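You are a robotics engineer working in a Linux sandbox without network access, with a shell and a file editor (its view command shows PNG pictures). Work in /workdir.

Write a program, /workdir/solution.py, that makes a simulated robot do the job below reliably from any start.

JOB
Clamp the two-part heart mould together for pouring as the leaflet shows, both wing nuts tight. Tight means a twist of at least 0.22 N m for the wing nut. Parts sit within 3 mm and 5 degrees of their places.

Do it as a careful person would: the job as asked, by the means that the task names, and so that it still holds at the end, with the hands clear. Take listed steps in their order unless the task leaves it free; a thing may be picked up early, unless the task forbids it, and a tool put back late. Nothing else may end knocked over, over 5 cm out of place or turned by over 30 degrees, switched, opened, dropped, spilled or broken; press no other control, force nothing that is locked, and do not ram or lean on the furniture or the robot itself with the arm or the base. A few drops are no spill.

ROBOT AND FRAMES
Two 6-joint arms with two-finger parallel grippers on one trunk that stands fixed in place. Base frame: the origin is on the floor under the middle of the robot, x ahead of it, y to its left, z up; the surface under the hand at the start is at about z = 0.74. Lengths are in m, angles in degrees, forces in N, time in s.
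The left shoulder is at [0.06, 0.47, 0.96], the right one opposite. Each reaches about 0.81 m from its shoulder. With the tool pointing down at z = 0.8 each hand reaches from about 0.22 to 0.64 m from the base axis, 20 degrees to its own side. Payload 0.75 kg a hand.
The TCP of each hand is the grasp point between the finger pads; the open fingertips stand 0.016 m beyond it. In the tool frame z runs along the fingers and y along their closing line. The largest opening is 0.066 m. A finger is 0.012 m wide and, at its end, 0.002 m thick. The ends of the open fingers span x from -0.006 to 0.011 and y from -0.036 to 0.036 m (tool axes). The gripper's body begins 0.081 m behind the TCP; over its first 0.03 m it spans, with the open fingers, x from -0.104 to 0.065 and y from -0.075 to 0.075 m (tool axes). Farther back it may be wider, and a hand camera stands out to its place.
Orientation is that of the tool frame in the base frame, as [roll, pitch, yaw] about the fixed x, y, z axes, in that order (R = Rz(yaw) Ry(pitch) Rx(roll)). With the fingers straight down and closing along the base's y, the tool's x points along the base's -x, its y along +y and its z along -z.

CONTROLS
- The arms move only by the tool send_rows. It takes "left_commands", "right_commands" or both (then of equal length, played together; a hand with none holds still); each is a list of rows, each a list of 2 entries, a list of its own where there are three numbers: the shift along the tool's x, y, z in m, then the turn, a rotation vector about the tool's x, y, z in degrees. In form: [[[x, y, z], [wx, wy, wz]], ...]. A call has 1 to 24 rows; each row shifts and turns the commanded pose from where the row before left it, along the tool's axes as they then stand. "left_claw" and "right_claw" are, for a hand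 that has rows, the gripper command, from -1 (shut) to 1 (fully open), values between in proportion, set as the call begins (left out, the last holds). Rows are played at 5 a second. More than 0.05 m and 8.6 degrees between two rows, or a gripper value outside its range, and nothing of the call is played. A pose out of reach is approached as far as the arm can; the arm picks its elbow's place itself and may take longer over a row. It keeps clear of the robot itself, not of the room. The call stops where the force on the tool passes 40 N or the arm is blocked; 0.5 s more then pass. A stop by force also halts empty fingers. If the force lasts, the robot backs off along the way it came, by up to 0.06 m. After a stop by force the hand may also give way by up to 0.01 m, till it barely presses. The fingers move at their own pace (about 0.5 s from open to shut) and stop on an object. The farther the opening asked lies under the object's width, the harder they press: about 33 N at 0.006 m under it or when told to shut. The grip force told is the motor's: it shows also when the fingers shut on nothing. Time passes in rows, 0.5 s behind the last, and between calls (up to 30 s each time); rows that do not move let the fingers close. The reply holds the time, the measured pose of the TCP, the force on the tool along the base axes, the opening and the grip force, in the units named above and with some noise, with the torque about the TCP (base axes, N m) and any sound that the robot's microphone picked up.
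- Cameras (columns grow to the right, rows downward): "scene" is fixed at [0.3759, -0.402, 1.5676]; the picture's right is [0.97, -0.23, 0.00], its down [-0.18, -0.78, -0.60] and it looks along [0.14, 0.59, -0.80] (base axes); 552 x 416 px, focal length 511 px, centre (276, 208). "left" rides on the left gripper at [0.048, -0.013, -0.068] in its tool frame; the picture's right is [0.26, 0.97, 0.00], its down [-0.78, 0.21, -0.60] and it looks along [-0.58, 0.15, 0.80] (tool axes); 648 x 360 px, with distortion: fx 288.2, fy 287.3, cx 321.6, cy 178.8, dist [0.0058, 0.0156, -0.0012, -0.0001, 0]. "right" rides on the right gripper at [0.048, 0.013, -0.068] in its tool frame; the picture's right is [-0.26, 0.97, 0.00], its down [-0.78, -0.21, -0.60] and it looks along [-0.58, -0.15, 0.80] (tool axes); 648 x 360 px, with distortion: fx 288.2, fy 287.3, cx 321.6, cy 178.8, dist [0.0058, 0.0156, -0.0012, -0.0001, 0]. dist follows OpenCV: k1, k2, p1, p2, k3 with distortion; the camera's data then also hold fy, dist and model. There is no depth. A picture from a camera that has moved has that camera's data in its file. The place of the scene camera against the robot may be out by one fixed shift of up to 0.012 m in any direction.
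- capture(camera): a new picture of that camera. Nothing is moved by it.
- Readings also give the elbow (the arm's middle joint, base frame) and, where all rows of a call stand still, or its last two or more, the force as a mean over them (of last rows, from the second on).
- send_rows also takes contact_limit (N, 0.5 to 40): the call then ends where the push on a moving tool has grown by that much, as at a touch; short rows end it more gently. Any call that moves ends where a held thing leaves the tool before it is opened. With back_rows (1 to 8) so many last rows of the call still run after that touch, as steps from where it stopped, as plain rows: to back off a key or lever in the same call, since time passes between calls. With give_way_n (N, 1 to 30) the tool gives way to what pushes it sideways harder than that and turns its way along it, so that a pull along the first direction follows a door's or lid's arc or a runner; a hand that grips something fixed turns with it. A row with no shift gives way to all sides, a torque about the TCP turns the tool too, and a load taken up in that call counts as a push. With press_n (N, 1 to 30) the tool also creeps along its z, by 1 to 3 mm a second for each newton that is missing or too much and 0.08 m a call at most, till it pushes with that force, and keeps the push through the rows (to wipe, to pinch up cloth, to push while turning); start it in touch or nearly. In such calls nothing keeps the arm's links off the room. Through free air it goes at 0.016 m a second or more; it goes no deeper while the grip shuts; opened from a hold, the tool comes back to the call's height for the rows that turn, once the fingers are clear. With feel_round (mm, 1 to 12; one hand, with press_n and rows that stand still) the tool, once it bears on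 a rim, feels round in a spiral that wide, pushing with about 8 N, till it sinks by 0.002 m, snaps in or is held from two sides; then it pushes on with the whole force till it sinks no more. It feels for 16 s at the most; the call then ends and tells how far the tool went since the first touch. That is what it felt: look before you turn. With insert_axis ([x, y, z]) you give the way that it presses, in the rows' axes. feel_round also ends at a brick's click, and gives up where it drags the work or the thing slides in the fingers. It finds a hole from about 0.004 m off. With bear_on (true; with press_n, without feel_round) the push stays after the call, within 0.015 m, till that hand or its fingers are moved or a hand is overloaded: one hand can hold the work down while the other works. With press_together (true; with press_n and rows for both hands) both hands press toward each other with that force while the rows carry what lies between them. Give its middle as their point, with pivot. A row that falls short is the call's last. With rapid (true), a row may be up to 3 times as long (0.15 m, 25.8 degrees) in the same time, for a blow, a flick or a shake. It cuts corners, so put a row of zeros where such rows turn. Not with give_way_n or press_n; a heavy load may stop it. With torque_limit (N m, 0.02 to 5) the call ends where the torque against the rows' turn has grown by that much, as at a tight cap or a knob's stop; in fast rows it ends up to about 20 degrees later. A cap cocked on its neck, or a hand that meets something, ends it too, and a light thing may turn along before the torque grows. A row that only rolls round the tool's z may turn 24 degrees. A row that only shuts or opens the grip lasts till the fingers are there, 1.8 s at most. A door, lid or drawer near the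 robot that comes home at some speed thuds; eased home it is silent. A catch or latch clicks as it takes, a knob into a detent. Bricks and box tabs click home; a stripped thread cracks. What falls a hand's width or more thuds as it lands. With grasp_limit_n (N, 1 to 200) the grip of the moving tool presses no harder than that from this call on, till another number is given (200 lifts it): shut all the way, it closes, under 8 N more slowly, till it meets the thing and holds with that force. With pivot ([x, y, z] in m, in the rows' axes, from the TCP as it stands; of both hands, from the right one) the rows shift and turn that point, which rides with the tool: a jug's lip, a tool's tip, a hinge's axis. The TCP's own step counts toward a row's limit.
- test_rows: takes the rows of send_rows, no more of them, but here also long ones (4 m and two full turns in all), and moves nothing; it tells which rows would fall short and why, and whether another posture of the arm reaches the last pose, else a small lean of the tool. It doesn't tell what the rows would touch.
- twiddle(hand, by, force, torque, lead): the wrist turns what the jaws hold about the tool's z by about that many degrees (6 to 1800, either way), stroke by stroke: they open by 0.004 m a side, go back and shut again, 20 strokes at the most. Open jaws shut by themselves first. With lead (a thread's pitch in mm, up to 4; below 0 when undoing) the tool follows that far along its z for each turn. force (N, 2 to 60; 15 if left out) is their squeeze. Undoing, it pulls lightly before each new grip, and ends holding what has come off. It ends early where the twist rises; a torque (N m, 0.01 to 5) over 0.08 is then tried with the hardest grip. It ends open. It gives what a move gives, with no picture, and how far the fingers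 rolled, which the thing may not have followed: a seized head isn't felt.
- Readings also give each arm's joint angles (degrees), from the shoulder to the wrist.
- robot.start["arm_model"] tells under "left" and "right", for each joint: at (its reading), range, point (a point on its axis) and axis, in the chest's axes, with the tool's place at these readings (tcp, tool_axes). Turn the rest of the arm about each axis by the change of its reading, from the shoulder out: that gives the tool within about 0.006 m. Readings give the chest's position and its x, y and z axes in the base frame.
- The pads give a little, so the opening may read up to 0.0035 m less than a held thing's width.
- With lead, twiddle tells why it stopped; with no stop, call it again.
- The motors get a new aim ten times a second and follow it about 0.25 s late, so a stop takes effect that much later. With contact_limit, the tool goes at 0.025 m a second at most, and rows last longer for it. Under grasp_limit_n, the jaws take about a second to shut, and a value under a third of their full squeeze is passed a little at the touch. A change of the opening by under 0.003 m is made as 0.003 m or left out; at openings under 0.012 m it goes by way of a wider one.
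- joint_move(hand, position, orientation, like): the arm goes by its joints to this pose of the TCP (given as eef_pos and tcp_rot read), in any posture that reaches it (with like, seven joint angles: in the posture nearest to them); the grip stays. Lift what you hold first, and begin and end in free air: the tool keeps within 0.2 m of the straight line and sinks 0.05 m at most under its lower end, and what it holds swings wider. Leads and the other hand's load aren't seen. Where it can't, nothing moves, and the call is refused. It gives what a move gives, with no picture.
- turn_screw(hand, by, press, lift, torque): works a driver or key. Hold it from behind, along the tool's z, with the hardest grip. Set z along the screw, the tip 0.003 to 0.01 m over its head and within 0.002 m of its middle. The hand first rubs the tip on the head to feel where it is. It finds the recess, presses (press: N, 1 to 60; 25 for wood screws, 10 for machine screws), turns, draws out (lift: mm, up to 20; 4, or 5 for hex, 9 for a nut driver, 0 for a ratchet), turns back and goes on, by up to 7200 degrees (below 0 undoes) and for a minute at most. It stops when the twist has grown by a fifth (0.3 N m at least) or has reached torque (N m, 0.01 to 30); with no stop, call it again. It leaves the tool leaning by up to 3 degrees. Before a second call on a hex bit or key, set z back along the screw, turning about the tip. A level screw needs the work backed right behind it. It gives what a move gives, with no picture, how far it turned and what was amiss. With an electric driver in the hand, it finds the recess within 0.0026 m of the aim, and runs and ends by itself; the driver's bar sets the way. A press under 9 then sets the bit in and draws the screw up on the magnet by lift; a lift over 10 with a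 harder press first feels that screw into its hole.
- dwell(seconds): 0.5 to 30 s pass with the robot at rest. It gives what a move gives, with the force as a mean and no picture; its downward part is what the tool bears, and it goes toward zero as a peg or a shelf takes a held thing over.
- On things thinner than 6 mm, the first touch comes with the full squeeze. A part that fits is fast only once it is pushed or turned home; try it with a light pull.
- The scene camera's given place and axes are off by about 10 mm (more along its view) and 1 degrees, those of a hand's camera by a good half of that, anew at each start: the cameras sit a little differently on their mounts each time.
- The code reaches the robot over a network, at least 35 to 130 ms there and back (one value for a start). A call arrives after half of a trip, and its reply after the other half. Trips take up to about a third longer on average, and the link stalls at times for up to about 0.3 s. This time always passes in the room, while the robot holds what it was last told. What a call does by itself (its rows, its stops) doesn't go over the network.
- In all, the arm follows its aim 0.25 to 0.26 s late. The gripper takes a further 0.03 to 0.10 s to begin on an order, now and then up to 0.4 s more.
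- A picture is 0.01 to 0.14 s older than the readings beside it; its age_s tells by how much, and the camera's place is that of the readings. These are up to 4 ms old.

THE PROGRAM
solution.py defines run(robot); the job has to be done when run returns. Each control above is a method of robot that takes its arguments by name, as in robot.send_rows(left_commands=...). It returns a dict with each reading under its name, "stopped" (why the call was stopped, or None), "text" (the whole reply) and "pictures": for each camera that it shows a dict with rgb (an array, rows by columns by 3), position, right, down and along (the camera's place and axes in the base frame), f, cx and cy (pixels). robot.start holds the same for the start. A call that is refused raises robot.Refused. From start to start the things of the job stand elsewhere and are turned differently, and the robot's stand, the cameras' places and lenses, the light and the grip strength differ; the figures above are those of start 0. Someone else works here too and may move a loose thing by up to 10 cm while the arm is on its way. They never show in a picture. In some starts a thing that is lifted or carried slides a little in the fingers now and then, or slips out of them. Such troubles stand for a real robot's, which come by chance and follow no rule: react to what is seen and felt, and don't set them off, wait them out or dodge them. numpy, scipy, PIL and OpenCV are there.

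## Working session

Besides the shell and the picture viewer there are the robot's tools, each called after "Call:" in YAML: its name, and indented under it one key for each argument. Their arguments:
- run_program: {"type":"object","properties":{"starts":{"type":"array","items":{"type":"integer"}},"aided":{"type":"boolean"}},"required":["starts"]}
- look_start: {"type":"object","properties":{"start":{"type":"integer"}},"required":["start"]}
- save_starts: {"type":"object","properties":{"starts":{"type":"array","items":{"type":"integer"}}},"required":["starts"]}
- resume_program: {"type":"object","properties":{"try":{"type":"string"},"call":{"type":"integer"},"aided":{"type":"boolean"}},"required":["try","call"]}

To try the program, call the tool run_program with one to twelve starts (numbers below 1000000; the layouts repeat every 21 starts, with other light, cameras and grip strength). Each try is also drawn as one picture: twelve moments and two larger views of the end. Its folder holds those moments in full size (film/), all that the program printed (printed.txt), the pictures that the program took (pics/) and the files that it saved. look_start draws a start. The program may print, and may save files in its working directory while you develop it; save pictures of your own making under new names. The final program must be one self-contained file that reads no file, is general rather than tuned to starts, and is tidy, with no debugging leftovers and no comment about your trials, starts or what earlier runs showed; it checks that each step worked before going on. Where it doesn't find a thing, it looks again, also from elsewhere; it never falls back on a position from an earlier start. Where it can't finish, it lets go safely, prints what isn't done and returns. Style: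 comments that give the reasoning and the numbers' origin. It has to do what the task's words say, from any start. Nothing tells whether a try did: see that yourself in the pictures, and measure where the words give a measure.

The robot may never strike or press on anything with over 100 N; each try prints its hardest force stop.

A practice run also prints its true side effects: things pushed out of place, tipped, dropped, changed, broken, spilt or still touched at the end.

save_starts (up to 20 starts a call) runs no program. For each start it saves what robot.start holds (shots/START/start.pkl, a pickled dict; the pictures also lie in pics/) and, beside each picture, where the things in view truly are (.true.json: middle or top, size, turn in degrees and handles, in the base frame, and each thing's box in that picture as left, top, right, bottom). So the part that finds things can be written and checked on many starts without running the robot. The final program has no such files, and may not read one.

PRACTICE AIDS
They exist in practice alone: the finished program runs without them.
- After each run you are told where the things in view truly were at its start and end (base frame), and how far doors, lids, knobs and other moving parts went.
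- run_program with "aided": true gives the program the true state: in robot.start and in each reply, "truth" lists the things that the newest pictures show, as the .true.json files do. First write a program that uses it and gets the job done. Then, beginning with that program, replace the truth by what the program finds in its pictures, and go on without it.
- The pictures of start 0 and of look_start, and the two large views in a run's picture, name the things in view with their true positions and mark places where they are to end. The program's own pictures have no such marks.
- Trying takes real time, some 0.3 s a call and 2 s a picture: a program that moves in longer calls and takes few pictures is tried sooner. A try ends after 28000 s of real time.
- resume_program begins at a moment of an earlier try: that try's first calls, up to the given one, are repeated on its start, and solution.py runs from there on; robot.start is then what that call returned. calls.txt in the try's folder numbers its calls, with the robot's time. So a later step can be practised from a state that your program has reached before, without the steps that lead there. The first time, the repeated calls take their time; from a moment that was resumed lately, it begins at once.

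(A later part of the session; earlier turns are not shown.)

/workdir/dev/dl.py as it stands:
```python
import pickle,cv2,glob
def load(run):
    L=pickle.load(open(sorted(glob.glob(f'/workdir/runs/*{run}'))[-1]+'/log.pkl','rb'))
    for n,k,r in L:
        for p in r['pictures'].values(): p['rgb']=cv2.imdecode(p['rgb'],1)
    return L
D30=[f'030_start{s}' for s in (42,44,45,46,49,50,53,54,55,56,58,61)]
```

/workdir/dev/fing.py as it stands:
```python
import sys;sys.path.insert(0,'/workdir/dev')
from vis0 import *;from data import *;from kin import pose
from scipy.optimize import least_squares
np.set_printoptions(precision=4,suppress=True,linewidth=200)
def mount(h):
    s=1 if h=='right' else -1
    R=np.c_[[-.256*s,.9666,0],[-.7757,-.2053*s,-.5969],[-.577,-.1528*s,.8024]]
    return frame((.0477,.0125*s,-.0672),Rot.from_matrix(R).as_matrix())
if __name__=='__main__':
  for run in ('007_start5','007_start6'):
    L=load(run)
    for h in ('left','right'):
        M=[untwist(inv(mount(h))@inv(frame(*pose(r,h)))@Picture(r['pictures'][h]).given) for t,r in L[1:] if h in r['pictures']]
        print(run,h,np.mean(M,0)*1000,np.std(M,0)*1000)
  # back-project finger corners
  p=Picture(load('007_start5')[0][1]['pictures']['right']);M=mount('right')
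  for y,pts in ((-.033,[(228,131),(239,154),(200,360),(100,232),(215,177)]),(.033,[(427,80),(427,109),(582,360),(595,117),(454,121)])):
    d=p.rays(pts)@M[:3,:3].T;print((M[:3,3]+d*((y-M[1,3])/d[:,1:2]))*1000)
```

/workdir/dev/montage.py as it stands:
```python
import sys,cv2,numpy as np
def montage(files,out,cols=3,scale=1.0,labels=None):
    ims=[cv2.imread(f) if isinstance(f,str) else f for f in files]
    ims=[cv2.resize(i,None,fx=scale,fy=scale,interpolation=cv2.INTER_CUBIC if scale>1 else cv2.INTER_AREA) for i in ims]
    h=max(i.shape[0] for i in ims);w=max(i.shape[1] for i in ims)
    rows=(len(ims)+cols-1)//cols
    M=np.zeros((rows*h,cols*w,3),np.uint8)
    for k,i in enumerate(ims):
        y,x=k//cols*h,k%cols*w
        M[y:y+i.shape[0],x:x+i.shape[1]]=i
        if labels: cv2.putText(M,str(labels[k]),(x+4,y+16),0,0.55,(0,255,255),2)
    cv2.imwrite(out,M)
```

```bash
cd /workdir/dev; cat e_b.py; cat vis0.py; cat shapes.py; cat fing2.py
```

```text
SH={'left':shift(.06,.47,.96),'right':shift(.06,-.47,.96)}
def goto(r,h,T,free=False):
    q,d=inverse(inv(SH[h])@T);m,hw=friction_band(q);c=q+m;F=SH[h]@forward(c);c=deg(c)
    r.joint_move(hand=h,position=F[:3,3].tolist(),orientation=Rotation.from_matrix(F[:3,:3]).as_euler('xyz',degrees=True).tolist(),like=[c[0],c[1],0.,*c[2:]])
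def ok(h,T):
    q,d=inverse(inv(SH[h])@T);q=deg(q);return d<.58 and 20<q[4]<120 and abs(q[3])<80 and abs(q[5])<168
def run(robot):
    r=Rec(robot);rng=np.random.default_rng(int(robot.start['pictures']['scene']['f']*1000))
    try:
        park=lambda h:goto(r,h,pointing_down(.27,.43*(1 if h=='left' else -1),1.02,0))
        park('left');park('right');seen={}
        def cap(c):
            for t in r.capture(camera=c)['truth']: seen[t['name'],round(t['centre'][0],2),round(t['centre'][1],2)]=t
        cap('scene')
        for h,s in (('right',1),('left',-1)):
            for x,y,yaw in ((.26,-.27,60),(.46,-.26,60),(.36,-.14,-15)): goto(r,h,pointing_down(x,y*s,1.,yaw*s,-10));cap(h)
            park(h)
        for h in ('right','left'):
            for t in list(seen.values()):
                if not any(k in t['name'] for k in ('nut','funnel','base','half','block')) and t['name']!='clamp bar': continue
                c=np.array(t['centre']);c[2]=t['foot_top_z'][1]
                if np.linalg.norm(c-SH[h][:3,3])>np.linalg.norm(c-SH['left' if h=='right' else 'right'][:3,3]): continue
                for k in range(300):
                    T=shift(*c)@turn(2,rng.uniform(-3.2,3.2))@turn(1,np.pi+rad(rng.uniform(-1,1)*(20+k/12)))
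                    if ok(h,T@shift(z=-.06)) and ok(h,T@shift(z=-.13)): break
                else: continue
                goto(r,h,T@shift(z=-.14));cap(h)
                if 'nut' in t['name'] or 'block' in t['name'] or 'funnel' in t['name']: goto(r,h,T@shift(z=-.075));cap(h);goto(r,h,T@shift(z=-.14))
            park(h)
    finally: r.save()
import numpy as np, cv2
from scipy.spatial import ConvexHull
from scipy.spatial.transform import Rotation as Rot
OTHER,TEAL,GREY,PINK,BLUE,WARM,DARK=range(7)
def frame(p=(0,0,0),R=None):
    T=np.eye(4);T[:3,3]=p
    if R is not None:T[:3,:3]=R
    return T
def inv(T): return frame(-T[:3,:3].T@T[:3,3],T[:3,:3].T)
def apply(T,P): return P@T[:3,:3].T+T[:3,3]
def twist(v): return frame(v[:3],Rot.from_rotvec(v[3:]).as_matrix())
def untwist(T): return np.r_[T[:3,3],Rot.from_matrix(T[:3,:3]).as_rotvec()]
def flat(x,y,yaw,z=.74): return frame((x,y,z),Rot.from_euler('z',yaw).as_matrix())
class Picture:
    def __init__(s,d):
        s.rgb=d['rgb'].astype(np.float32);s.h,s.w=s.rgb.shape[:2]
        s.f=np.array([d['f'],d.get('fy',d['f'])]);s.c=np.array([d['cx'],d['cy']]);s.dist=np.array(d.get('dist',np.zeros(5)),float)
        s.given=frame(d['position'],Rot.from_matrix(np.c_[d['right'],d['down'],d['along']]).as_matrix())
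        s.smooth=cv2.GaussianBlur(s.rgb,(0,0),.6)
        I=cv2.GaussianBlur(s.rgb,(0,0),.8)+4
        a=np.log(I[...,0]/I[...,1]);b=np.log(I[...,2]/I[...,1]);v=I.max(2)
        m=(a<-.2)&(b<.12)&(b>-.25)&(v>55)
        ta,tb,tv=(np.median(a[m]),np.median(b[m]),np.median(v[m])) if m.mean()>.03 else (-.38,0,140)
        a=a-ta-.33;b=b-tb;s.a,s.b,s.v=a,b,v/tv
        L=np.zeros(a.shape,np.uint8)
        L[(a<-.17)&(b>-.25)]=TEAL
        L[(a>=-.17)&(a<.15)&(np.abs(b)<.18)]=GREY
        L[(a<-.2)&(b>.11)]=BLUE
        L[(a>=.15)&(b>-.25*a)]=PINK
        L[(a>0)&(b<-.18)&(b<-.5*a)]=WARM
        L[(s.v<.55)&(np.hypot(a,b)<.25)]=DARK
        s.label=L
    def project(s,P):
        z=np.maximum(P[...,2],1e-3);x,y=P[...,0]/z,P[...,1]/z
        r=np.minimum(x*x+y*y,3.);k1,k2,p1,p2,k3=s.dist;g=1+r*(k1+r*(k2+r*k3))
        return np.stack([x*g+2*p1*x*y+p2*(r+2*x*x),y*g+p1*(r+2*y*y)+2*p2*x*y],-1)*s.f+s.c
    def rays(s,uv):
        K=np.array([[s.f[0],0,s.c[0]],[0,s.f[1],s.c[1]],[0,0,1]])
        x=cv2.undistortPoints(np.asarray(uv,float).reshape(-1,1,2),K,s.dist).reshape(-1,2)
        return np.c_[x,np.ones(len(x))]
    def inside(s,uv,m=3): return (uv[...,0]>m)&(uv[...,0]<s.w-1-m)&(uv[...,1]>m)&(uv[...,1]<s.h-1-m)
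    def sample(s,im,uv,mode=cv2.INTER_LINEAR):
        uv=uv.astype(np.float32);return cv2.remap(im,uv[...,0],uv[...,1],mode,borderMode=cv2.BORDER_REPLICATE)
    def edges(s,uv,n,reach,own,kind):
        """offset along n of the best edge, and its strength"""
        t=np.arange(-round(reach*2)-6,round(reach*2)+7)*.5
        G=uv[:,None]+t[None,:,None]*n[:,None];side=np.c_[-n[:,1],n[:,0]][:,None]
        prof=sum(s.sample(s.smooth,G+k*side) for k in (-1,0,1))/3
        lab=s.sample(s.label,G,cv2.INTER_NEAREST)
        g=prof[:,6:-4]-prof[:,4:-6]
        mag=np.linalg.norm(g,axis=2);li,lo=lab[:,:-10],lab[:,10:];drop=-g.sum(2)
        own=own[:,None];kind=kind[:,None]
        ok=np.select([kind==0,kind==1,kind==2,kind==3],[(li==own)&(lo!=own)&((lo!=DARK)|(own==DARK)),(li==own)&(drop>0),(li==own)&(lo==own),drop<0],True)
        ok&=s.inside(G[:,5:-5],2)
        c=mag[:,1:-1];peak=(c>=mag[:,:-2])&(c>mag[:,2:])&ok[:,1:-1];tt=t[6:-6]
        sc=np.where(peak,np.minimum(c,60+.2*c)*np.exp(-.7*(tt/reach)**2),0);k=sc.argmax(1);i=np.arange(len(k))
        l,m,r=mag[i,k],mag[i,k+1],mag[i,k+2]
        return tt[k]+.25*(l-r)/np.minimum(l-2*m+r,-1e-6),np.where(sc[i,k]>0,m,0)
SIL,HOLE,CREASE,LIGHT,ANY=range(5)
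def ring(r,z,c=(0,0),n=40):
    a=np.arange(n)*2*np.pi/n;return np.c_[c[0]+r*np.cos(a),c[1]+r*np.sin(a),np.full(n,z)]
def rrect(l,w,r,z,n=5):
    P=[]
    for k,(sx,sy) in enumerate([(1,1),(-1,1),(-1,-1),(1,-1)]):
        a=(k+np.linspace(0,1,n))*np.pi/2;P.append(np.c_[sx*(l/2-r)+r*np.cos(a),sy*(w/2-r)+r*np.sin(a),np.full(n,z)])
    return np.vstack(P)
def planes(V): return np.unique(np.round(ConvexHull(V).equations,7),axis=0)
def blocked(eq,P,eye,slack=.0004):
    d=eye-P;L=np.linalg.norm(d,axis=1,keepdims=True);den=(d/L)@eq[:,:3].T;num=-(P@eq[:,:3].T+eq[:,3]+slack)
    den=np.where(np.abs(den)<1e-9,1e-9,den);t=num/den
    return np.maximum(np.where(den<0,t,0).max(1),0)<np.minimum(np.where(den>0,t,9).min(1),L[:,0])
def outline(V,Tco):
    """index pairs of the silhouette edges of a convex piece, material on the left in the picture"""
    C=apply(Tco,V);x=(C[:,:2]/np.maximum(C[:,2:],1e-3)).astype(np.float32)
    k=cv2.convexHull(x,returnPoints=False).ravel();return k,np.roll(k,-1)
class Model:
    def __init__(s): s.V=np.zeros((0,3));s.pieces=[];s.curves=[]
    def _add(s,V): k=np.arange(len(V))+len(s.V);s.V=np.vstack([s.V,V]);return k
    def solid(s,V,own=None,kind=SIL,eq=True): s.pieces.append((s._add(V),own,kind,planes(V) if eq else None));return s
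    def curve(s,V,own,kind,closed=True): s.curves.append((s._add(V),own,kind,closed));return s
    def samples(s,pic,Tco,step=4.):
        """points on the visible edges: vertex pairs and shares, with the side the material is on"""
        eye=inv(Tco)[:3,3];A,B,own,kind,piece=[],[],[],[],[]
        def put(a,b,o,k,j): A.append(a);B.append(b);own.append(np.full(len(a),o));kind.append(np.full(len(a),k));piece.append(np.full(len(a),j))
        for j,(ix,o,k,eq) in enumerate(s.pieces):
            if o is None: continue
            a,b=outline(s.V[ix],Tco)
            if k==HOLE: a,b=b,a
            put(ix[a],ix[b],o,k,j)
        for ix,o,k,closed in s.curves:
            a,b=(ix,np.roll(ix,-1)) if closed else (ix[:-1],ix[1:])
            if k==CREASE:
                t=s.V[b]-s.V[a];e=eye-s.V[a];out=np.c_[t[:,1],-t[:,0],0*t[:,0]]
                keep=(out*e).sum(1)>.12*np.linalg.norm(out,axis=1)*np.linalg.norm(e,axis=1);a,b=a[keep],b[keep]
            if k!=HOLE: a,b=b,a
            put(a,b,o,k,-1)
        A,B,own,kind,piece=map(np.concatenate,(A,B,own,kind,piece))
        C=apply(Tco,s.V);U=pic.project(C);L=np.minimum(np.linalg.norm(U[A]-U[B],axis=1),900)*(np.minimum(C[A,2],C[B,2])>.015)
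        L=L*np.where(kind==HOLE,1.5,1);cum=np.cumsum(L);at=np.arange(step/2,cum[-1],step);i=np.searchsorted(cum,at);t=1-(cum[i]-at)/L[i]
        t=t*C[A[i],2]/(t*C[A[i],2]+(1-t)*C[B[i],2])
        P=s.V[A[i]]+t[:,None]*(s.V[B[i]]-s.V[A[i]]);uv=pic.project(apply(Tco,P));keep=pic.inside(uv)
        for j,(ix,o,k,eq) in enumerate(s.pieces):
            if keep.any(): keep[keep]=~blocked(eq,P[keep],eye)|(piece[i][keep]==j)
        i,t,P,uv=i[keep],t[keep],P[keep],uv[keep]
        d=pic.project(apply(Tco,P+.001*(s.V[B[i]]-s.V[A[i]])))-uv;d/=np.linalg.norm(d,axis=1,keepdims=True)
        return dict(a=A[i],b=B[i],t=t,P=P,uv=uv,n=np.c_[d[:,1],-d[:,0]],own=own[i],kind=kind[i])
def box(l,w,r,z0,z1): return np.vstack([rrect(l,w,r,z0),rrect(l,w,r,z1)])
def lathe(prof,c=(0,0),n=40): return np.vstack([ring(r,z,c,n) for r,z in prof])
from vis0 import *
G0=dict(
 base=dict(l=194,w=90,t=8,s=78,r=4,h=69,ch=1,fx=59.6,fy=28.6,fw=3.5,fh=5,ft=1.5,fe=35),
 pink=dict(l=118,w=56,h=20,r=2.5,s=28,hr=3.2,hz=14),
 blue=dict(l=118,w=56,h=18,r=2.5,s=28,hr=3.4,cr=6),
 bar=dict(l=188,w=44,h=8,r=5,s=78,hr=4.5,cr=6),
 block=dict(l=150,w=50,h=20,r=4,p1=-45,p2=-5,cx=48,cr=6,pr=3,pt=42,ch=1),
 funnel=dict(r=24,h=50,ri=22,z1=42))
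def build(n,g,eq=True):
    m=Model();g=type('G',(),{k:v/1000 for k,v in g.items()})
    if n=='base':
        m.solid(box(g.l,g.w,.0003,0,g.t),None,eq=eq).curve(rrect(g.l,g.w,.0003,g.t),GREY,SIL)
        for s in (-1,1):
            m.solid(lathe([(g.r,g.t),(g.r,g.h-g.ch),(g.r-g.ch,g.h)],(s*g.s,0)),GREY,ANY,eq)
            prof=[(0,0),(g.fw,0),(g.fw,g.fh),(g.fw-g.ft,g.fh),(0,g.fh*.4)]
            m.solid(np.array([(s*(g.fx+u),y*(g.fy+g.fw),g.t+z) for u,z in prof for y in (-1,1)]),GREY,HOLE,eq)
            for y in (-1,1): m.solid(np.array([(s*x,y*(g.fy+u),g.t+z) for u,z in prof for x in (g.fe,g.fx+g.fw)]),GREY,HOLE,eq)
    elif n=='funnel':
        m.solid(lathe([(g.r,g.h),(g.r,g.z1),(.005,.015)]),WARM,SIL,eq).curve(ring(g.ri,g.h),WARM,HOLE)
    else:
        c={'pink':PINK,'blue':BLUE}.get(n,WARM)
        if n=='pink':
            m.solid(box(g.l,g.w,g.r,0,g.h),c,SIL,False);m.pieces[0]=m.pieces[0][:3]+(planes(box(g.l,g.w,g.r,0,.005)),)
        else: m.solid(box(g.l,g.w,g.r,0,g.h),c,SIL,eq)
        m.curve(rrect(g.l,g.w,g.r,g.h),c,CREASE)
        if n=='block':
            m.curve(ring(g.cr,g.h,(g.cx,0)),c,HOLE)
            for x in (g.p1,g.p2): m.solid(lathe([(g.pr,g.h-.005),(g.pr,g.pt-g.ch),(g.pr-g.ch,g.pt)],(x,0)),WARM,ANY,eq)
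        else:
            for s in (-1,1): m.curve(ring(g.hr,g.hz if n=='pink' else g.h,(s*g.s,0)),c,HOLE)
            if n!='pink': m.curve(ring(g.cr,g.h),c,HOLE)
    return m
def finger_solids(w):
    out=[]
    for s in (-1,1):
        V=np.array([(7,-1,17),(-5,-1,17),(7,3,17),(-5,3,17),(-26,4,-40),(-26,22,-40),(16,21,-25),(19,3,-30),(-30,5,-55),(20,5,-55),(20,30,-50)])/1000.
        K=np.array([(18,3,-28),(18,30,-28),(28,3,-36),(28,32,-36),(36,3,-46),(36,32,-46),(10,3,-60),(10,32,-60)])/1000.
        for W in (V,K): out.append(planes(W*[1,s,1]+[0,s*w/2,0]))
    return out
def draw(pic,S,d=None,q=None,im=None,sc=1.5):
    if im is None: im=cv2.resize(pic.rgb[...,::-1].astype(np.uint8),None,fx=sc,fy=sc,interpolation=cv2.INTER_CUBIC)
    for i,(u,n) in enumerate(zip(S['uv'],S['n'])):
        c=(0,255,255) if d is None else (255,0,255) if q[i]==0 else (0,255,0) if abs(d[i])<.6 else (0,0,255)
        f=lambda u:tuple(np.round(((u+.5)*sc-.5)*8).astype(int))
        cv2.circle(im,f(u),8,c,-1,cv2.LINE_AA,3)
        if d is None: cv2.line(im,f(u),f(u+3*n),c,1,cv2.LINE_AA,3)
    return im
from fing import *
from montage import *
def lines(g,w):
    """3D segments (a,b,inner point) of both fingers"""
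    xf,xb,xb2,xo,yo,yt,zt=g[:7];out=[]
    for s in (-1,1):
        F=np.array([xf,s*w/2,zt]);B=np.array([xb,s*w/2,zt]);B2=np.array([xb2,s*(w/2+g[7]),-.04])
        O1=np.array([xf,s*(w/2+yt),zt]);O2=np.array([xo,s*(w/2+yo),-.025]);mid=(F+B+B2+O2)/4
        out+=[(F,B,mid,6),(B,B2,mid,24),(O1,O2,mid,24)]
    return out
p=Picture(load('007_start5')[0][1]['pictures']['right'])
obs={.066:[[(228,131),(239,154),(200,360),(150,172)],[(427,80),(427,109),(582,360),(648,76)]],.0499:[[(250.7,126.7),(260,152),(228,360),(175,170)],[(401,86),(402,114),(531,360),(648,91)]],.0169:[[(296,113),(304,140),(296,360),(175,200)],[(349,100),(352,127),(438,360),(508,121)]]}
def dl(a,b,m): t=b-a;t=t/np.linalg.norm(t,axis=-1,keepdims=True);d=m-a;return t[...,0]*d[...,1]-t[...,1]*d[...,0]
def res(v):
    T=inv(mount('right')@twist(v[:6]));r=list(v[3:6]/.003)+list(v[:3]/.005);g=v[6:]
    for w,o in obs.items():
        Ls=lines(g,w)
        for k in (0,1):
            pr=lambda P:p.project(apply(T,P))
            r+=list(pr(Ls[3*k][0])-o[k][0])+list(pr(Ls[3*k][1])-o[k][1])+[dl(pr(Ls[3*k+1][0]),pr(Ls[3*k+1][1]),np.array(o[k][2])),dl(pr(Ls[3*k+2][0]),pr(Ls[3*k+2][1]),np.array(o[k][3]))]
    return np.r_[r,(g[6]-.016)/1e-4,(g[5]-.002)/.001,g[7]/1e-4,(g[0]+g[1])/.01]
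s=least_squares(res,np.r_[np.zeros(6),.006,-.006,-.012,.015,.02,.002,.016,0],x_scale=.001);print(s.x*1000,np.abs(s.fun).max())
g=s.x[6:]
def samples(g,w,T,pic):
    A,B,P,I=[],[],[],[]
    for j,(a,b,mid,n) in enumerate(lines(g,w)):
        t=np.linspace(.2,.8,n) if n<10 else np.linspace(.03,.95 if w>.03 or j%3==1 else .5,n)**1.0
        P.append(a+t[:,None]*(b-a));A.append(np.tile((b-a)*.01,(n,1)));I.append(np.tile(mid,(n,1)))
    P,A,I=map(np.vstack,(P,A,I));uv=pic.project(apply(T,P));t=pic.project(apply(T,P+A))-uv;t/=np.linalg.norm(t,axis=1,keepdims=True)
    n=np.c_[-t[:,1],t[:,0]];n*=np.sign(((uv-pic.project(apply(T,I)))*n).sum(1))[:,None]
    return uv,n
groups={}
for st in range(21):
    s0=pickle.load(open(f'/workdir/shots/{st}/start.pkl','rb'))
    for h in ('left','right'): groups[st,h]=[(Picture(s0['pictures'][h]),.066)]
for st in (0,1,5,6,9,10):
    L=load(f'007_start{st}')
    for h in ('left','right'):
        groups[st,h]+=[(Picture(r['pictures'][h]),r[h+'_grip_width']) for t,r in L if h in r['pictures'] and t=='claw' and r[h+'_grip_width']>.01]
        groups[st,h]+=[(Picture(r['pictures'][h]),r[h+'_grip_width']) for t,r in L[20:] if h in r['pictures'] and t!='claw'][:2]
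E={}
grid=np.array(np.meshgrid(*[np.arange(-.012,.0121,.0012)]*3)).reshape(3,-1).T
for (st,h),G in groups.items():
    pic,w=G[-1];T=inv(mount(h));uv,n=samples(g,w,T,pic)
    P=np.vstack([a+np.linspace(.1,.8,6)[:,None]*(b-a) for a,b,m,k in lines(g,w)]);N=np.repeat(n[np.cumsum([0,6,24,24,6,24])+3],6,0)
    U=pic.project(apply(T,P)[None]-grid[:,None]);lum=np.log(cv2.GaussianBlur(pic.rgb.mean(2),(0,0),2)+10)
    sc=(np.clip(pic.sample(lum,U+3*N)-pic.sample(lum,U-3*N),-.3,.5)*pic.inside(U)).sum(1)
    E[st,h]=np.r_[grid[sc.argmax()],0,0,0]
keys=list(groups)
for reach in (5,3,2,1.5):
    M={}
    for k in keys:
        M[k]=[]
        for pic,w in groups[k]:
            uv,n=samples(g,w,inv(mount(k[1])@twist(E[k])),pic)
            d,q=pic.edges(uv,n,reach,np.full(len(uv),DARK),np.full(len(uv),LIGHT));M[k].append((uv+d[:,None]*n,n,q>20))
    def rk(k,e,g):
        r=[]
        for (pic,w),(m,n,ok) in zip(groups[k],M[k]):
            uv,_=samples(g,w,inv(mount(k[1])@twist(e)),pic);r.append((((uv-m)*n).sum(1))[ok])
        r=np.concatenate(r);r=r/np.sqrt(1+np.abs(r)/.3)/.4
        return np.r_[r,e[:3]/.004,e[3:]/.007]
    for it in range(4):
        n=len(keys)*6+8;H=np.zeros((n,n));b=np.zeros(n);tot=[]
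        for i,k in enumerate(keys):
            v=np.r_[E[k],g];r0=rk(k,v[:6],v[6:]);J=np.array([(rk(k,(v+d)[:6],(v+d)[6:])-r0)/1e-6 for d in np.eye(14)*1e-6]).T
            ix=np.r_[i*6:i*6+6,n-8:n];H[np.ix_(ix,ix)]+=J.T@J;b[ix]+=J.T@r0;tot.append(np.median(np.abs(r0))*.4)
        H[-2,-2]+=1e12;b[-2]+=1e12*(g[6]-.016)
        d=-np.linalg.solve(H,b);g=g+d[-8:]
        for i,k in enumerate(keys):E[k]=E[k]+d[i*6:i*6+6]
    print(reach,g*1000,np.median(tot),max(tot))
A=np.array([E[k] for k in keys]);A[:,:3]*=1000;A[:,3:]*=57.3
print('left',A[0::2].mean(0),A[0::2].std(0));print('right',A[1::2].mean(0),A[1::2].std(0))
print(np.linalg.norm(A[:,:3],axis=1).round(1));print(np.linalg.norm(A[:,3:],axis=1).round(2))
pickle.dump((g,E),open('/workdir/dev/fing.pkl','wb'))
```

View /workdir/view/a.png

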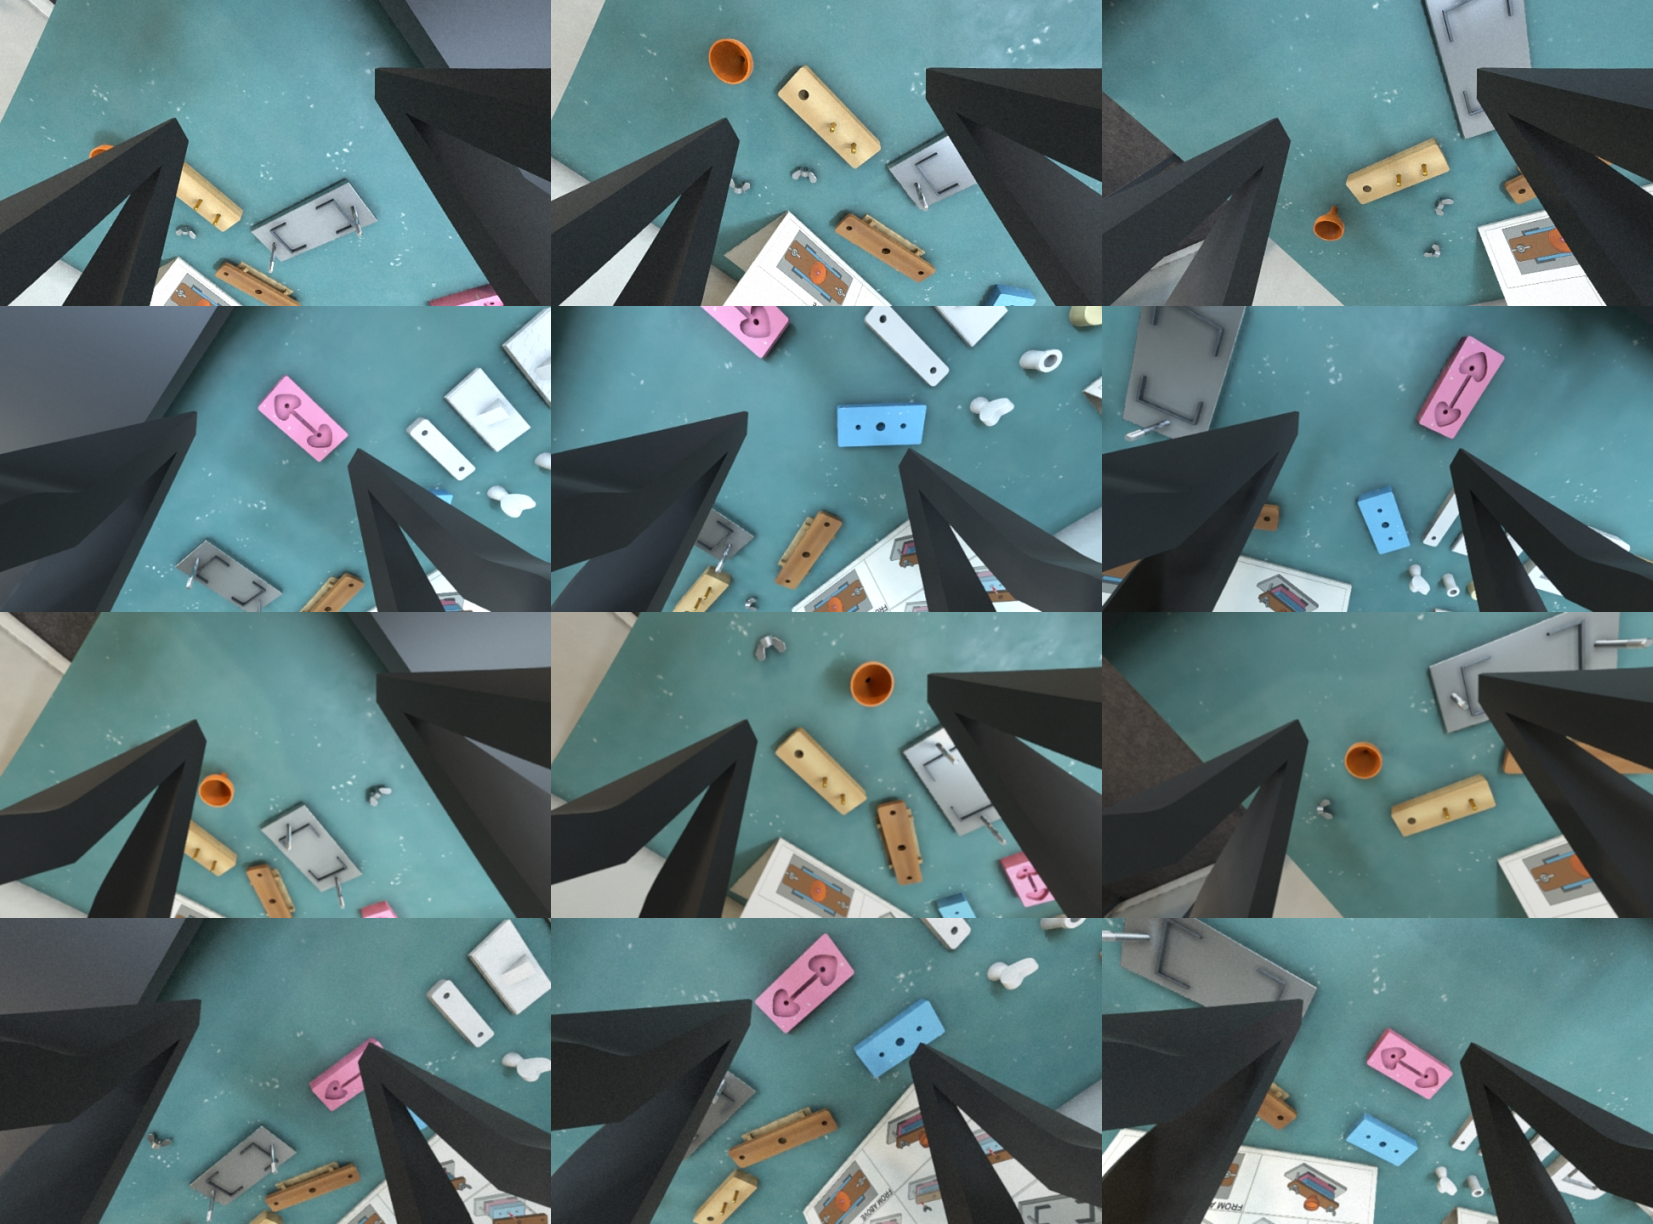

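```bash
cd /workdir/dev; cat montage.py; cat ba.py | head -80; python3 -c "
from dl import *
from montage import *
import numpy as np
ims=[]
for d in D30:
    L=load(d)
    for n,k,r in L[1:]:
        if 'scene' in r['pictures']: ims.append(r['pictures']['scene']['rgb'][...,::-1]); print(d,r['pictures']['scene']['rgb'].shape,round(r['pictures']['scene']['f']),np.round(r['pictures']['scene']['position'],2),len(L))
ims=[cv2.resize(i,(552,416)) for i in ims]
cv2.imwrite('/workdir/view/a.png',np.vstack([np.hstack(ims[i:i+3]) for i in range(0,9,3)]))
print([ (k,type(v)) for k,v in L[3][2].items()]);print(L[3][2]['text'])
print([ (k,type(v)) for k,v in L[2][2].items()]);print(L[2][2]['text'])
"

```

```text
import sys,cv2,numpy as np
def montage(files,out,cols=3,scale=1.0,labels=None):
    ims=[cv2.imread(f) if isinstance(f,str) else f for f in files]
    ims=[cv2.resize(i,None,fx=scale,fy=scale,interpolation=cv2.INTER_CUBIC if scale>1 else cv2.INTER_AREA) for i in ims]
    h=max(i.shape[0] for i in ims);w=max(i.shape[1] for i in ims)
    rows=(len(ims)+cols-1)//cols
    M=np.zeros((rows*h,cols*w,3),np.uint8)
    for k,i in enumerate(ims):
        y,x=k//cols*h,k%cols*w
        M[y:y+i.shape[0],x:x+i.shape[1]]=i
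        if labels: cv2.putText(M,str(labels[k]),(x+4,y+16),0,0.55,(0,255,255),2)
    cv2.imwrite(out,M)
from fing import *
from shapes import *
from montage import *
gf,EM=pickle.load(open('/workdir/dev/fing.pkl','rb'))
NAME={'clamp base':'base','pink mould half':'pink','blue mould half':'blue','clamp bar':'bar','parts block':'block','pouring funnel':'funnel'}
def views(st):
    L=load(f'007_start{st}');obj={}
    for t,r in L:
        for th in r['truth']:
            if th['name'] in NAME: obj[NAME[th['name']]]=np.array([*th['centre'][:2],np.radians(th['yaw'])])
    V=[]
    for t,r in L[1:]:
        for h in ('left','right'):
            if h in r['pictures'] and t!='claw':
                pic=Picture(r['pictures'][h]);M=mount(h)@twist(EM[st,h])
                V.append(dict(st=st,h=h,tag=t,pic=pic,M=M,T=pic.given@inv(mount(h))@M,read=frame(*pose(r,h)),q=r[h+'_joint angles'],given=pic.given))
    return obj,V
def place(n,o): return flat(*o,z=.752 if n=='bar' else .74)
FS=finger_solids(.066)
def vis(v,n,m,To,step=4.):
    Tco=inv(v['T'])@To
    if Tco[2,3]<.03 or not v['pic'].inside(v['pic'].project(Tco[:3,3]),-150): return None
    S=m.samples(v['pic'],Tco,step);Pt=apply(v['M']@Tco,S['P']);keep=np.ones(len(Pt),bool)
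    for eq in FS: keep&=~blocked(eq,Pt,v['M'][:3,3])
    return {k:x[keep] for k,x in S.items()} if keep.sum()>10 else None
def jac(pic,C,n):
    z=C[:,2:];a=n*pic.f/z;g=np.c_[a,-(a*C[:,:2]).sum(1,keepdims=True)/z]
    return np.c_[g,np.cross(C,g)]
def fit(v,obj,models,reaches):
    pic=v['pic'];T0=v['T']
    for reach in reaches:
        D=[]
        for n,o in obj.items():
            To=place(n,o);S=vis(v,n,models[n],To)
            if S is None: continue
            d,q=pic.edges(S['uv'],S['n'],reach,S['own'],S['kind']);ok=q>12
            D.append((apply(To,S['P'][ok]),(S['uv']+d[:,None]*S['n'])[ok],S['n'][ok]))
        if not D: return
        P,m,n=[np.vstack(x) for x in zip(*D)]
        for it in range(4):
            C=apply(inv(v['T']),P);r=((pic.project(C)-m)*n).sum(1);J=-jac(pic,C,n);s=max(reach*.2,.4);w=1/(1+(r/s)**2)/s**2/4
            e=untwist(inv(T0)@v['T']);W=1/np.r_[[.01]*3,[.05]*3]**2
            v['T']=v['T']@twist(-np.linalg.solve(J.T@(J*w[:,None])+np.diag(W),J.T@(w*r)+W*e))
    v['inl']=(np.abs(r)<.8).mean();v['N']=len(r)
def coarse(v,obj,models):
    pic=v['pic'];SS=[S for S in (vis(v,n,models[n],place(n,o),10) for n,o in obj.items()) if S]
    if not SS: return
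    uv,n,own=[np.concatenate([S[k][S['kind']==SIL] for S in SS]) for k in ('uv','n','own')]
    sh=np.array(np.meshgrid(*[np.arange(-39,40,3)]*2)).reshape(2,-1).T;best=(-9,)
    for a in np.radians([-6,-3,0,3,6]):
        R=np.array([[np.cos(a),-np.sin(a)],[np.sin(a),np.cos(a)]]);U=((uv-pic.c)@R.T+pic.c)[None]+sh[:,None]
        sc=sum(((pic.sample(pic.label,U-k*n,0)==own)&(pic.sample(pic.label,U+k*n,0)==TEAL)&pic.inside(U)).sum(1) for k in (3,6))
        if sc.max()>best[0]: best=(sc.max(),a,sh[sc.argmax()])
    _,a,s=best;v['T']=v['T']@twist(-np.array([0,0,0,-s[1]/288*.9,s[0]/288*.8,a]))
def show(v,obj,models,sc=1.5):
    im=None
    for n,o in obj.items():
        S=vis(v,n,models[n],place(n,o))
        if S: im=draw(v['pic'],S,*v['pic'].edges(S['uv'],S['n'],2,S['own'],S['kind']),im=im,sc=sc)
    return im
if __name__=='__main__':
    models={n:build(n,g) for n,g in G0.items()}
    obj,V=views(5)
    for v in V: coarse(v,obj,models);fit(v,obj,models,(12,8,5,3,2))
    print([(v['tag'][:7],round(v.get('inl',0),2)) for v in V])
    pick=[[v for v in V if v['tag']==t][k] for t,k in (('clamp base',0),('clamp base',13),('pink mould half',0),('blue mould half',1),('parts block',0),('clamp bar',0))]
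    montage([show(v,obj,models) for v in pick],'/workdir/view/a.png',2)
030_start42 (416, 552, 3) 504 [ 0.39 -0.52  1.46] 48
030_start44 (416, 552, 3) 444 [ 0.33 -0.67  1.4 ] 48
030_start45 (416, 552, 3) 572 [ 0.22 -0.88  1.7 ] 50
030_start46 (416, 552, 3) 514 [ 0.26 -0.66  1.46] 50
030_start49 (416, 552, 3) 572 [-0.17 -0.83  2.16] 50
030_start50 (416, 552, 3) 552 [0.23 0.62 1.48] 48
030_start53 (416, 552, 3) 572 [0.02 0.94 1.55] 50
030_start54 (416, 552, 3) 480 [0.2  0.54 1.4 ] 48
030_start55 (416, 552, 3) 515 [0.26 0.5  1.53] 50
030_start56 (416, 552, 3) 464 [0.3  0.02 1.72] 44
030_start58 (416, 552, 3) 404 [0.36 0.63 1.43] 48
030_start61 (416, 552, 3) 506 [0.32 0.56 1.4 ] 50
[('stopped', <class 'NoneType'>), ('text', <class 'str'>), ('taken', <class 'str'>), ('truth', <class 'list'>), ('pictures', <class 'dict'>)]
taken
[('stopped', <class 'NoneType'>), ('text', <class 'str'>), ('t', <class 'float'>), ('left_eef_pos', <class 'list'>), ('left_tcp_rot', <class 'list'>), ('left_contact_force', <class 'list'>), ('left_ft_torque', <class 'list'>), ('left_grip_width', <class 'float'>), ('left_grip_force', <class 'float'>), ('left_joint angles', <class 'list'>), ('left_elbow', <class 'list'>), ('right_eef_pos', <class 'list'>), ('right_tcp_rot', <class 'list'>), ('right_contact_force', <class 'list'>), ('right_ft_torque', <class 'list'>), ('right_grip_width', <class 'float'>), ('right_grip_force', <class 'float'>), ('right_joint angles', <class 'list'>), ('right_elbow', <class 'list'>), ('chest position', <class 'list'>), ('chest axes', <class 'list'>), ('truth', <class 'list'>), ('pictures', <class 'dict'>)]
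t: 3.5
left_eef_pos: [0.2722, 0.429, 1.0216]
left_tcp_rot: [-180.0, -0.2, 179.9]
left_contact_force: [5.1, -1.5, 3.2]
left_ft_torque: [0.05, 0.15, 0.0]
left_grip_width: 0.066
left_grip_force: 0.1
left_joint angles: [10.9, -26.7, 0.0, 123.1, 0.0, 83.8, 10.8]
left_elbow: [-0.0198, 0.4851, 1.255]
right_eef_pos: [0.2734, -0.4285, 1.0214]
right_tcp_rot: [179.9, 0.1, 180.0]
right_contact_force: [5.5, 1.5, 0.9]
right_ft_torque: [0.08, -0.28, -0.01]
right_grip_width: 0.066
right_grip_force: 0.1
right_joint angles: [11.0, -26.6, 0.0, 123.0, 0.0, 83.5, 10.9]
right_elbow: [-0.02, -0.4849, 1.255]
chest position: [0.0001, 0.0001, 0.9601]
chest axes: [[1.0, 0.0, 0.0], [0.0, 1.0, 0.0], [0.0, 0.0, 1.0]]
```

View /workdir/view/a.png

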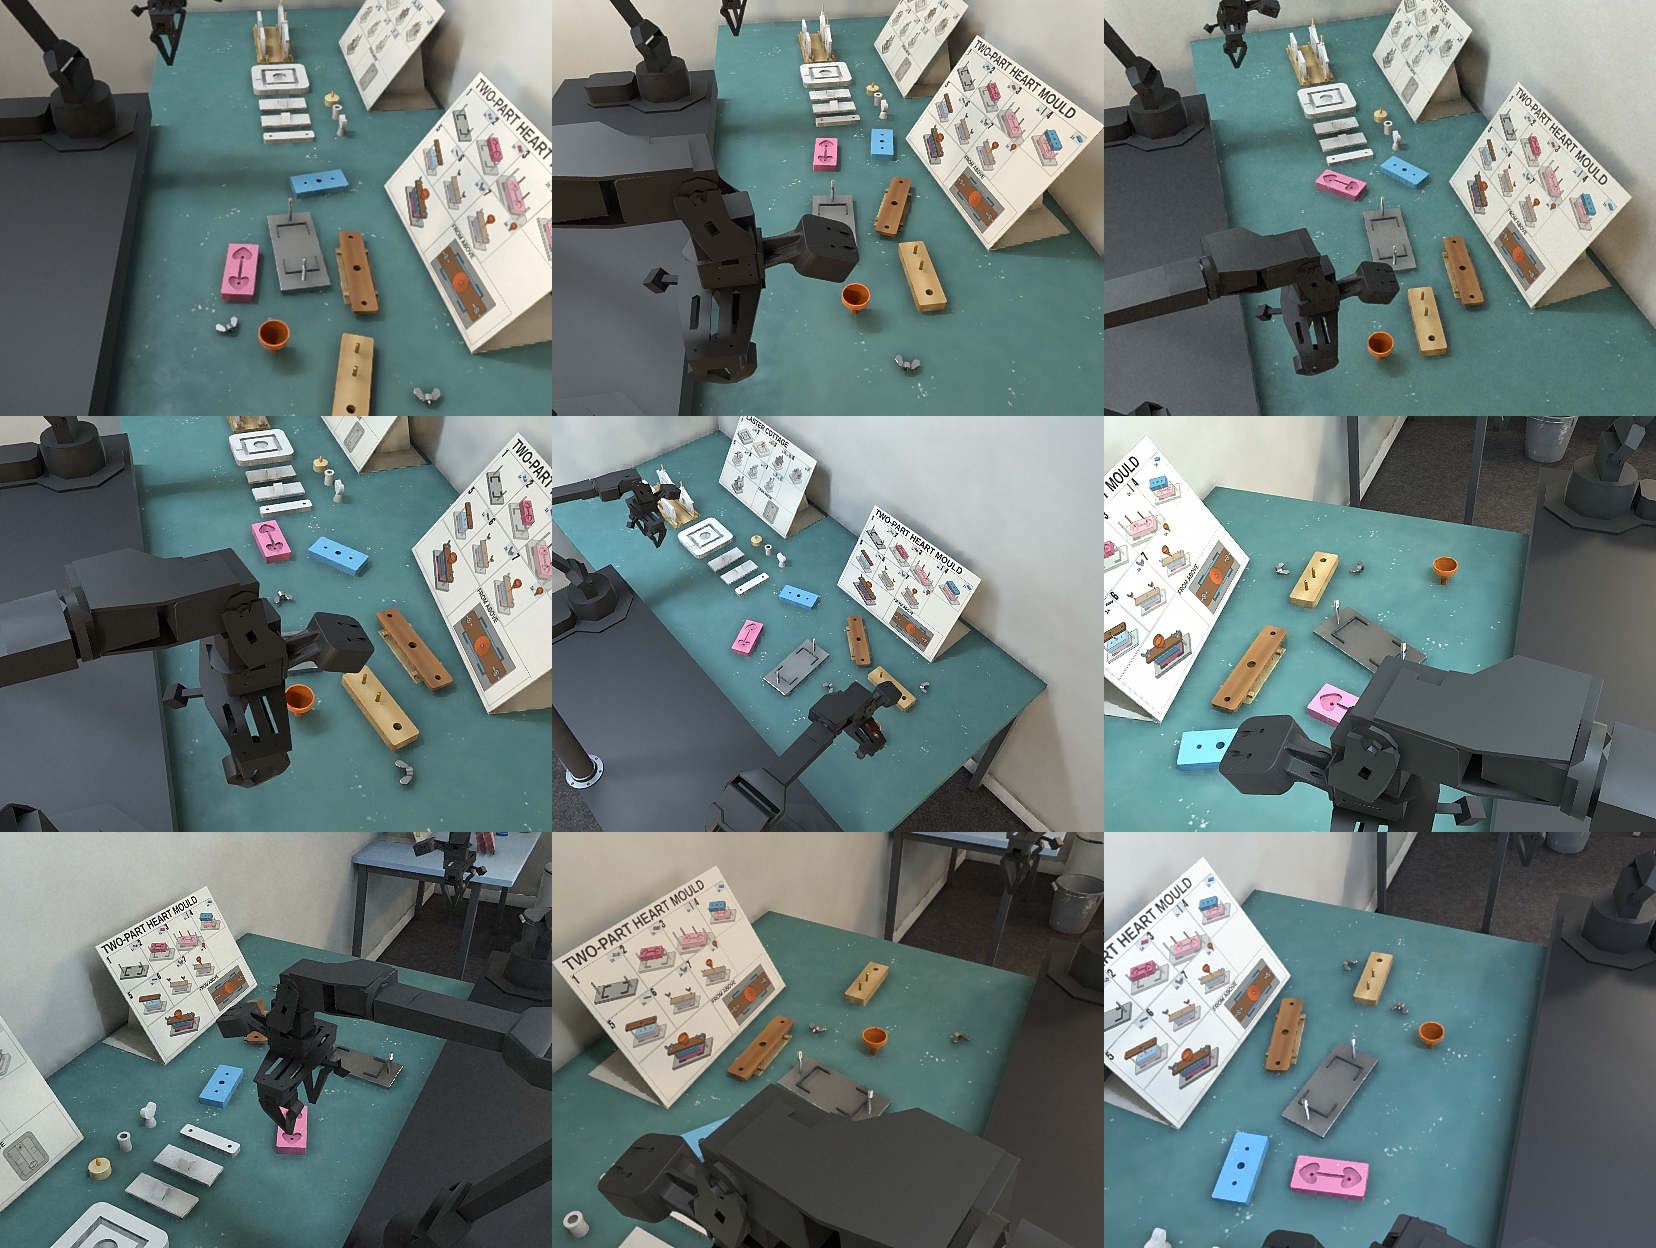

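```bash
cd /workdir/dev
python3 -c "
from dl import *
import numpy as np
ims=[]
for d in D30:
    L=load(d);n0=0
    for n,k,r in L[18:]:
        for h,p in r['pictures'].items():
            R=np.c_[p['right'],p['down'],p['along']]
            for t in r['truth']:
                if 'nut' in t['name']:
                    c=(np.array(t['centre'])-p['position'])@R
                    if c[2]<.2 and c[2]>.05 and abs(c[0]/c[2])<.3 and abs(c[1]/c[2])<.5:
                        u=c[:2]/c[2]*288+[p['cx'],p['cy']]
                        im=cv2.getRectSubPix(p['rgb'],(130,110),tuple(u))[...,::-1];ims.append(cv2.resize(im,None,fx=1.8,fy=1.8,interpolation=cv2.INTER_CUBIC))
print(len(ims))
from montage import *
montage(ims[:35],'/workdir/view/a.png',7)
print(L[0][2]['truth'])
"

```

```text
33
[{'name': 'clamp base', 'centre': [0.363, -0.12, 0.774], 'size': [0.194, 0.09, 0.069], 'yaw': 32.0, 'tilt': 0, 'foot_top_z': [0.74, 0.809]}, {'name': 'pink mould half', 'centre': [0.316, 0.07, 0.75], 'size': [0.118, 0.056, 0.02], 'yaw': 165.0, 'tilt': 0, 'foot_top_z': [0.74, 0.76]}, {'name': 'core pin', 'centre': [0.616, -0.215, 0.765], 'size': [0.006, 0.006, 0.034], 'yaw': -90.0, 'tilt': 0, 'foot_top_z': [0.748, 0.782]}, {'name': 'core pin', 'centre': [0.617, -0.255, 0.765], 'size': [0.006, 0.006, 0.034], 'yaw': -90.0, 'tilt': 0, 'foot_top_z': [0.748, 0.782]}, {'name': 'blue mould half', 'centre': [0.492, 0.172, 0.749], 'size': [0.118, 0.056, 0.018], 'yaw': 163.0, 'tilt': 0, 'foot_top_z': [0.74, 0.758]}, {'name': 'clamp bar', 'centre': [0.626, -0.009, 0.756], 'size': [0.188, 0.044, 0.008], 'yaw': -97.0, 'tilt': 0, 'foot_top_z': [0.752, 0.76]}, {'name': 'pouring funnel', 'centre': [0.322, -0.256, 0.765], 'size': [0.048, 0.048, 0.05], 'yaw': 6.0, 'tilt': 0, 'foot_top_z': [0.74, 0.79]}, {'name':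 'wing nut', 'centre': [0.45, -0.365, 0.748], 'size': [0.039, 0.017, 0.021], 'yaw': 49.0, 'tilt': 90, 'foot_top_z': [0.74, 0.757]}, {'name': 'wing nut', 'centre': [0.526, -0.276, 0.748], 'size': [0.039, 0.017, 0.021], 'yaw': 176.0, 'tilt': 90, 'foot_top_z': [0.74, 0.757]}, {'name': 'parts block', 'centre': [0.617, -0.26, 0.75], 'size': [0.15, 0.05, 0.02], 'yaw': -90.0, 'tilt': 0, 'foot_top_z': [0.74, 0.76]}, {'name': 'clamp bar rest', 'centre': [0.626, -0.009, 0.746], 'size': [0.13, 0.06, 0.012], 'yaw': -97.0, 'tilt': 0, 'foot_top_z': [0.74, 0.752]}, {'name': 'cottage ridge beam', 'centre': [0.514, 0.31, 0.746], 'size': [0.028, 0.124, 0.013], 'yaw': -90.0, 'tilt': 0, 'foot_top_z': [0.74, 0.753]}, {'name': 'cottage roof slab', 'centre': [0.514, 0.383, 0.754], 'size': [0.048, 0.124, 0.028], 'yaw': 90.0, 'tilt': 0, 'foot_top_z': [0.74, 0.768]}]
```

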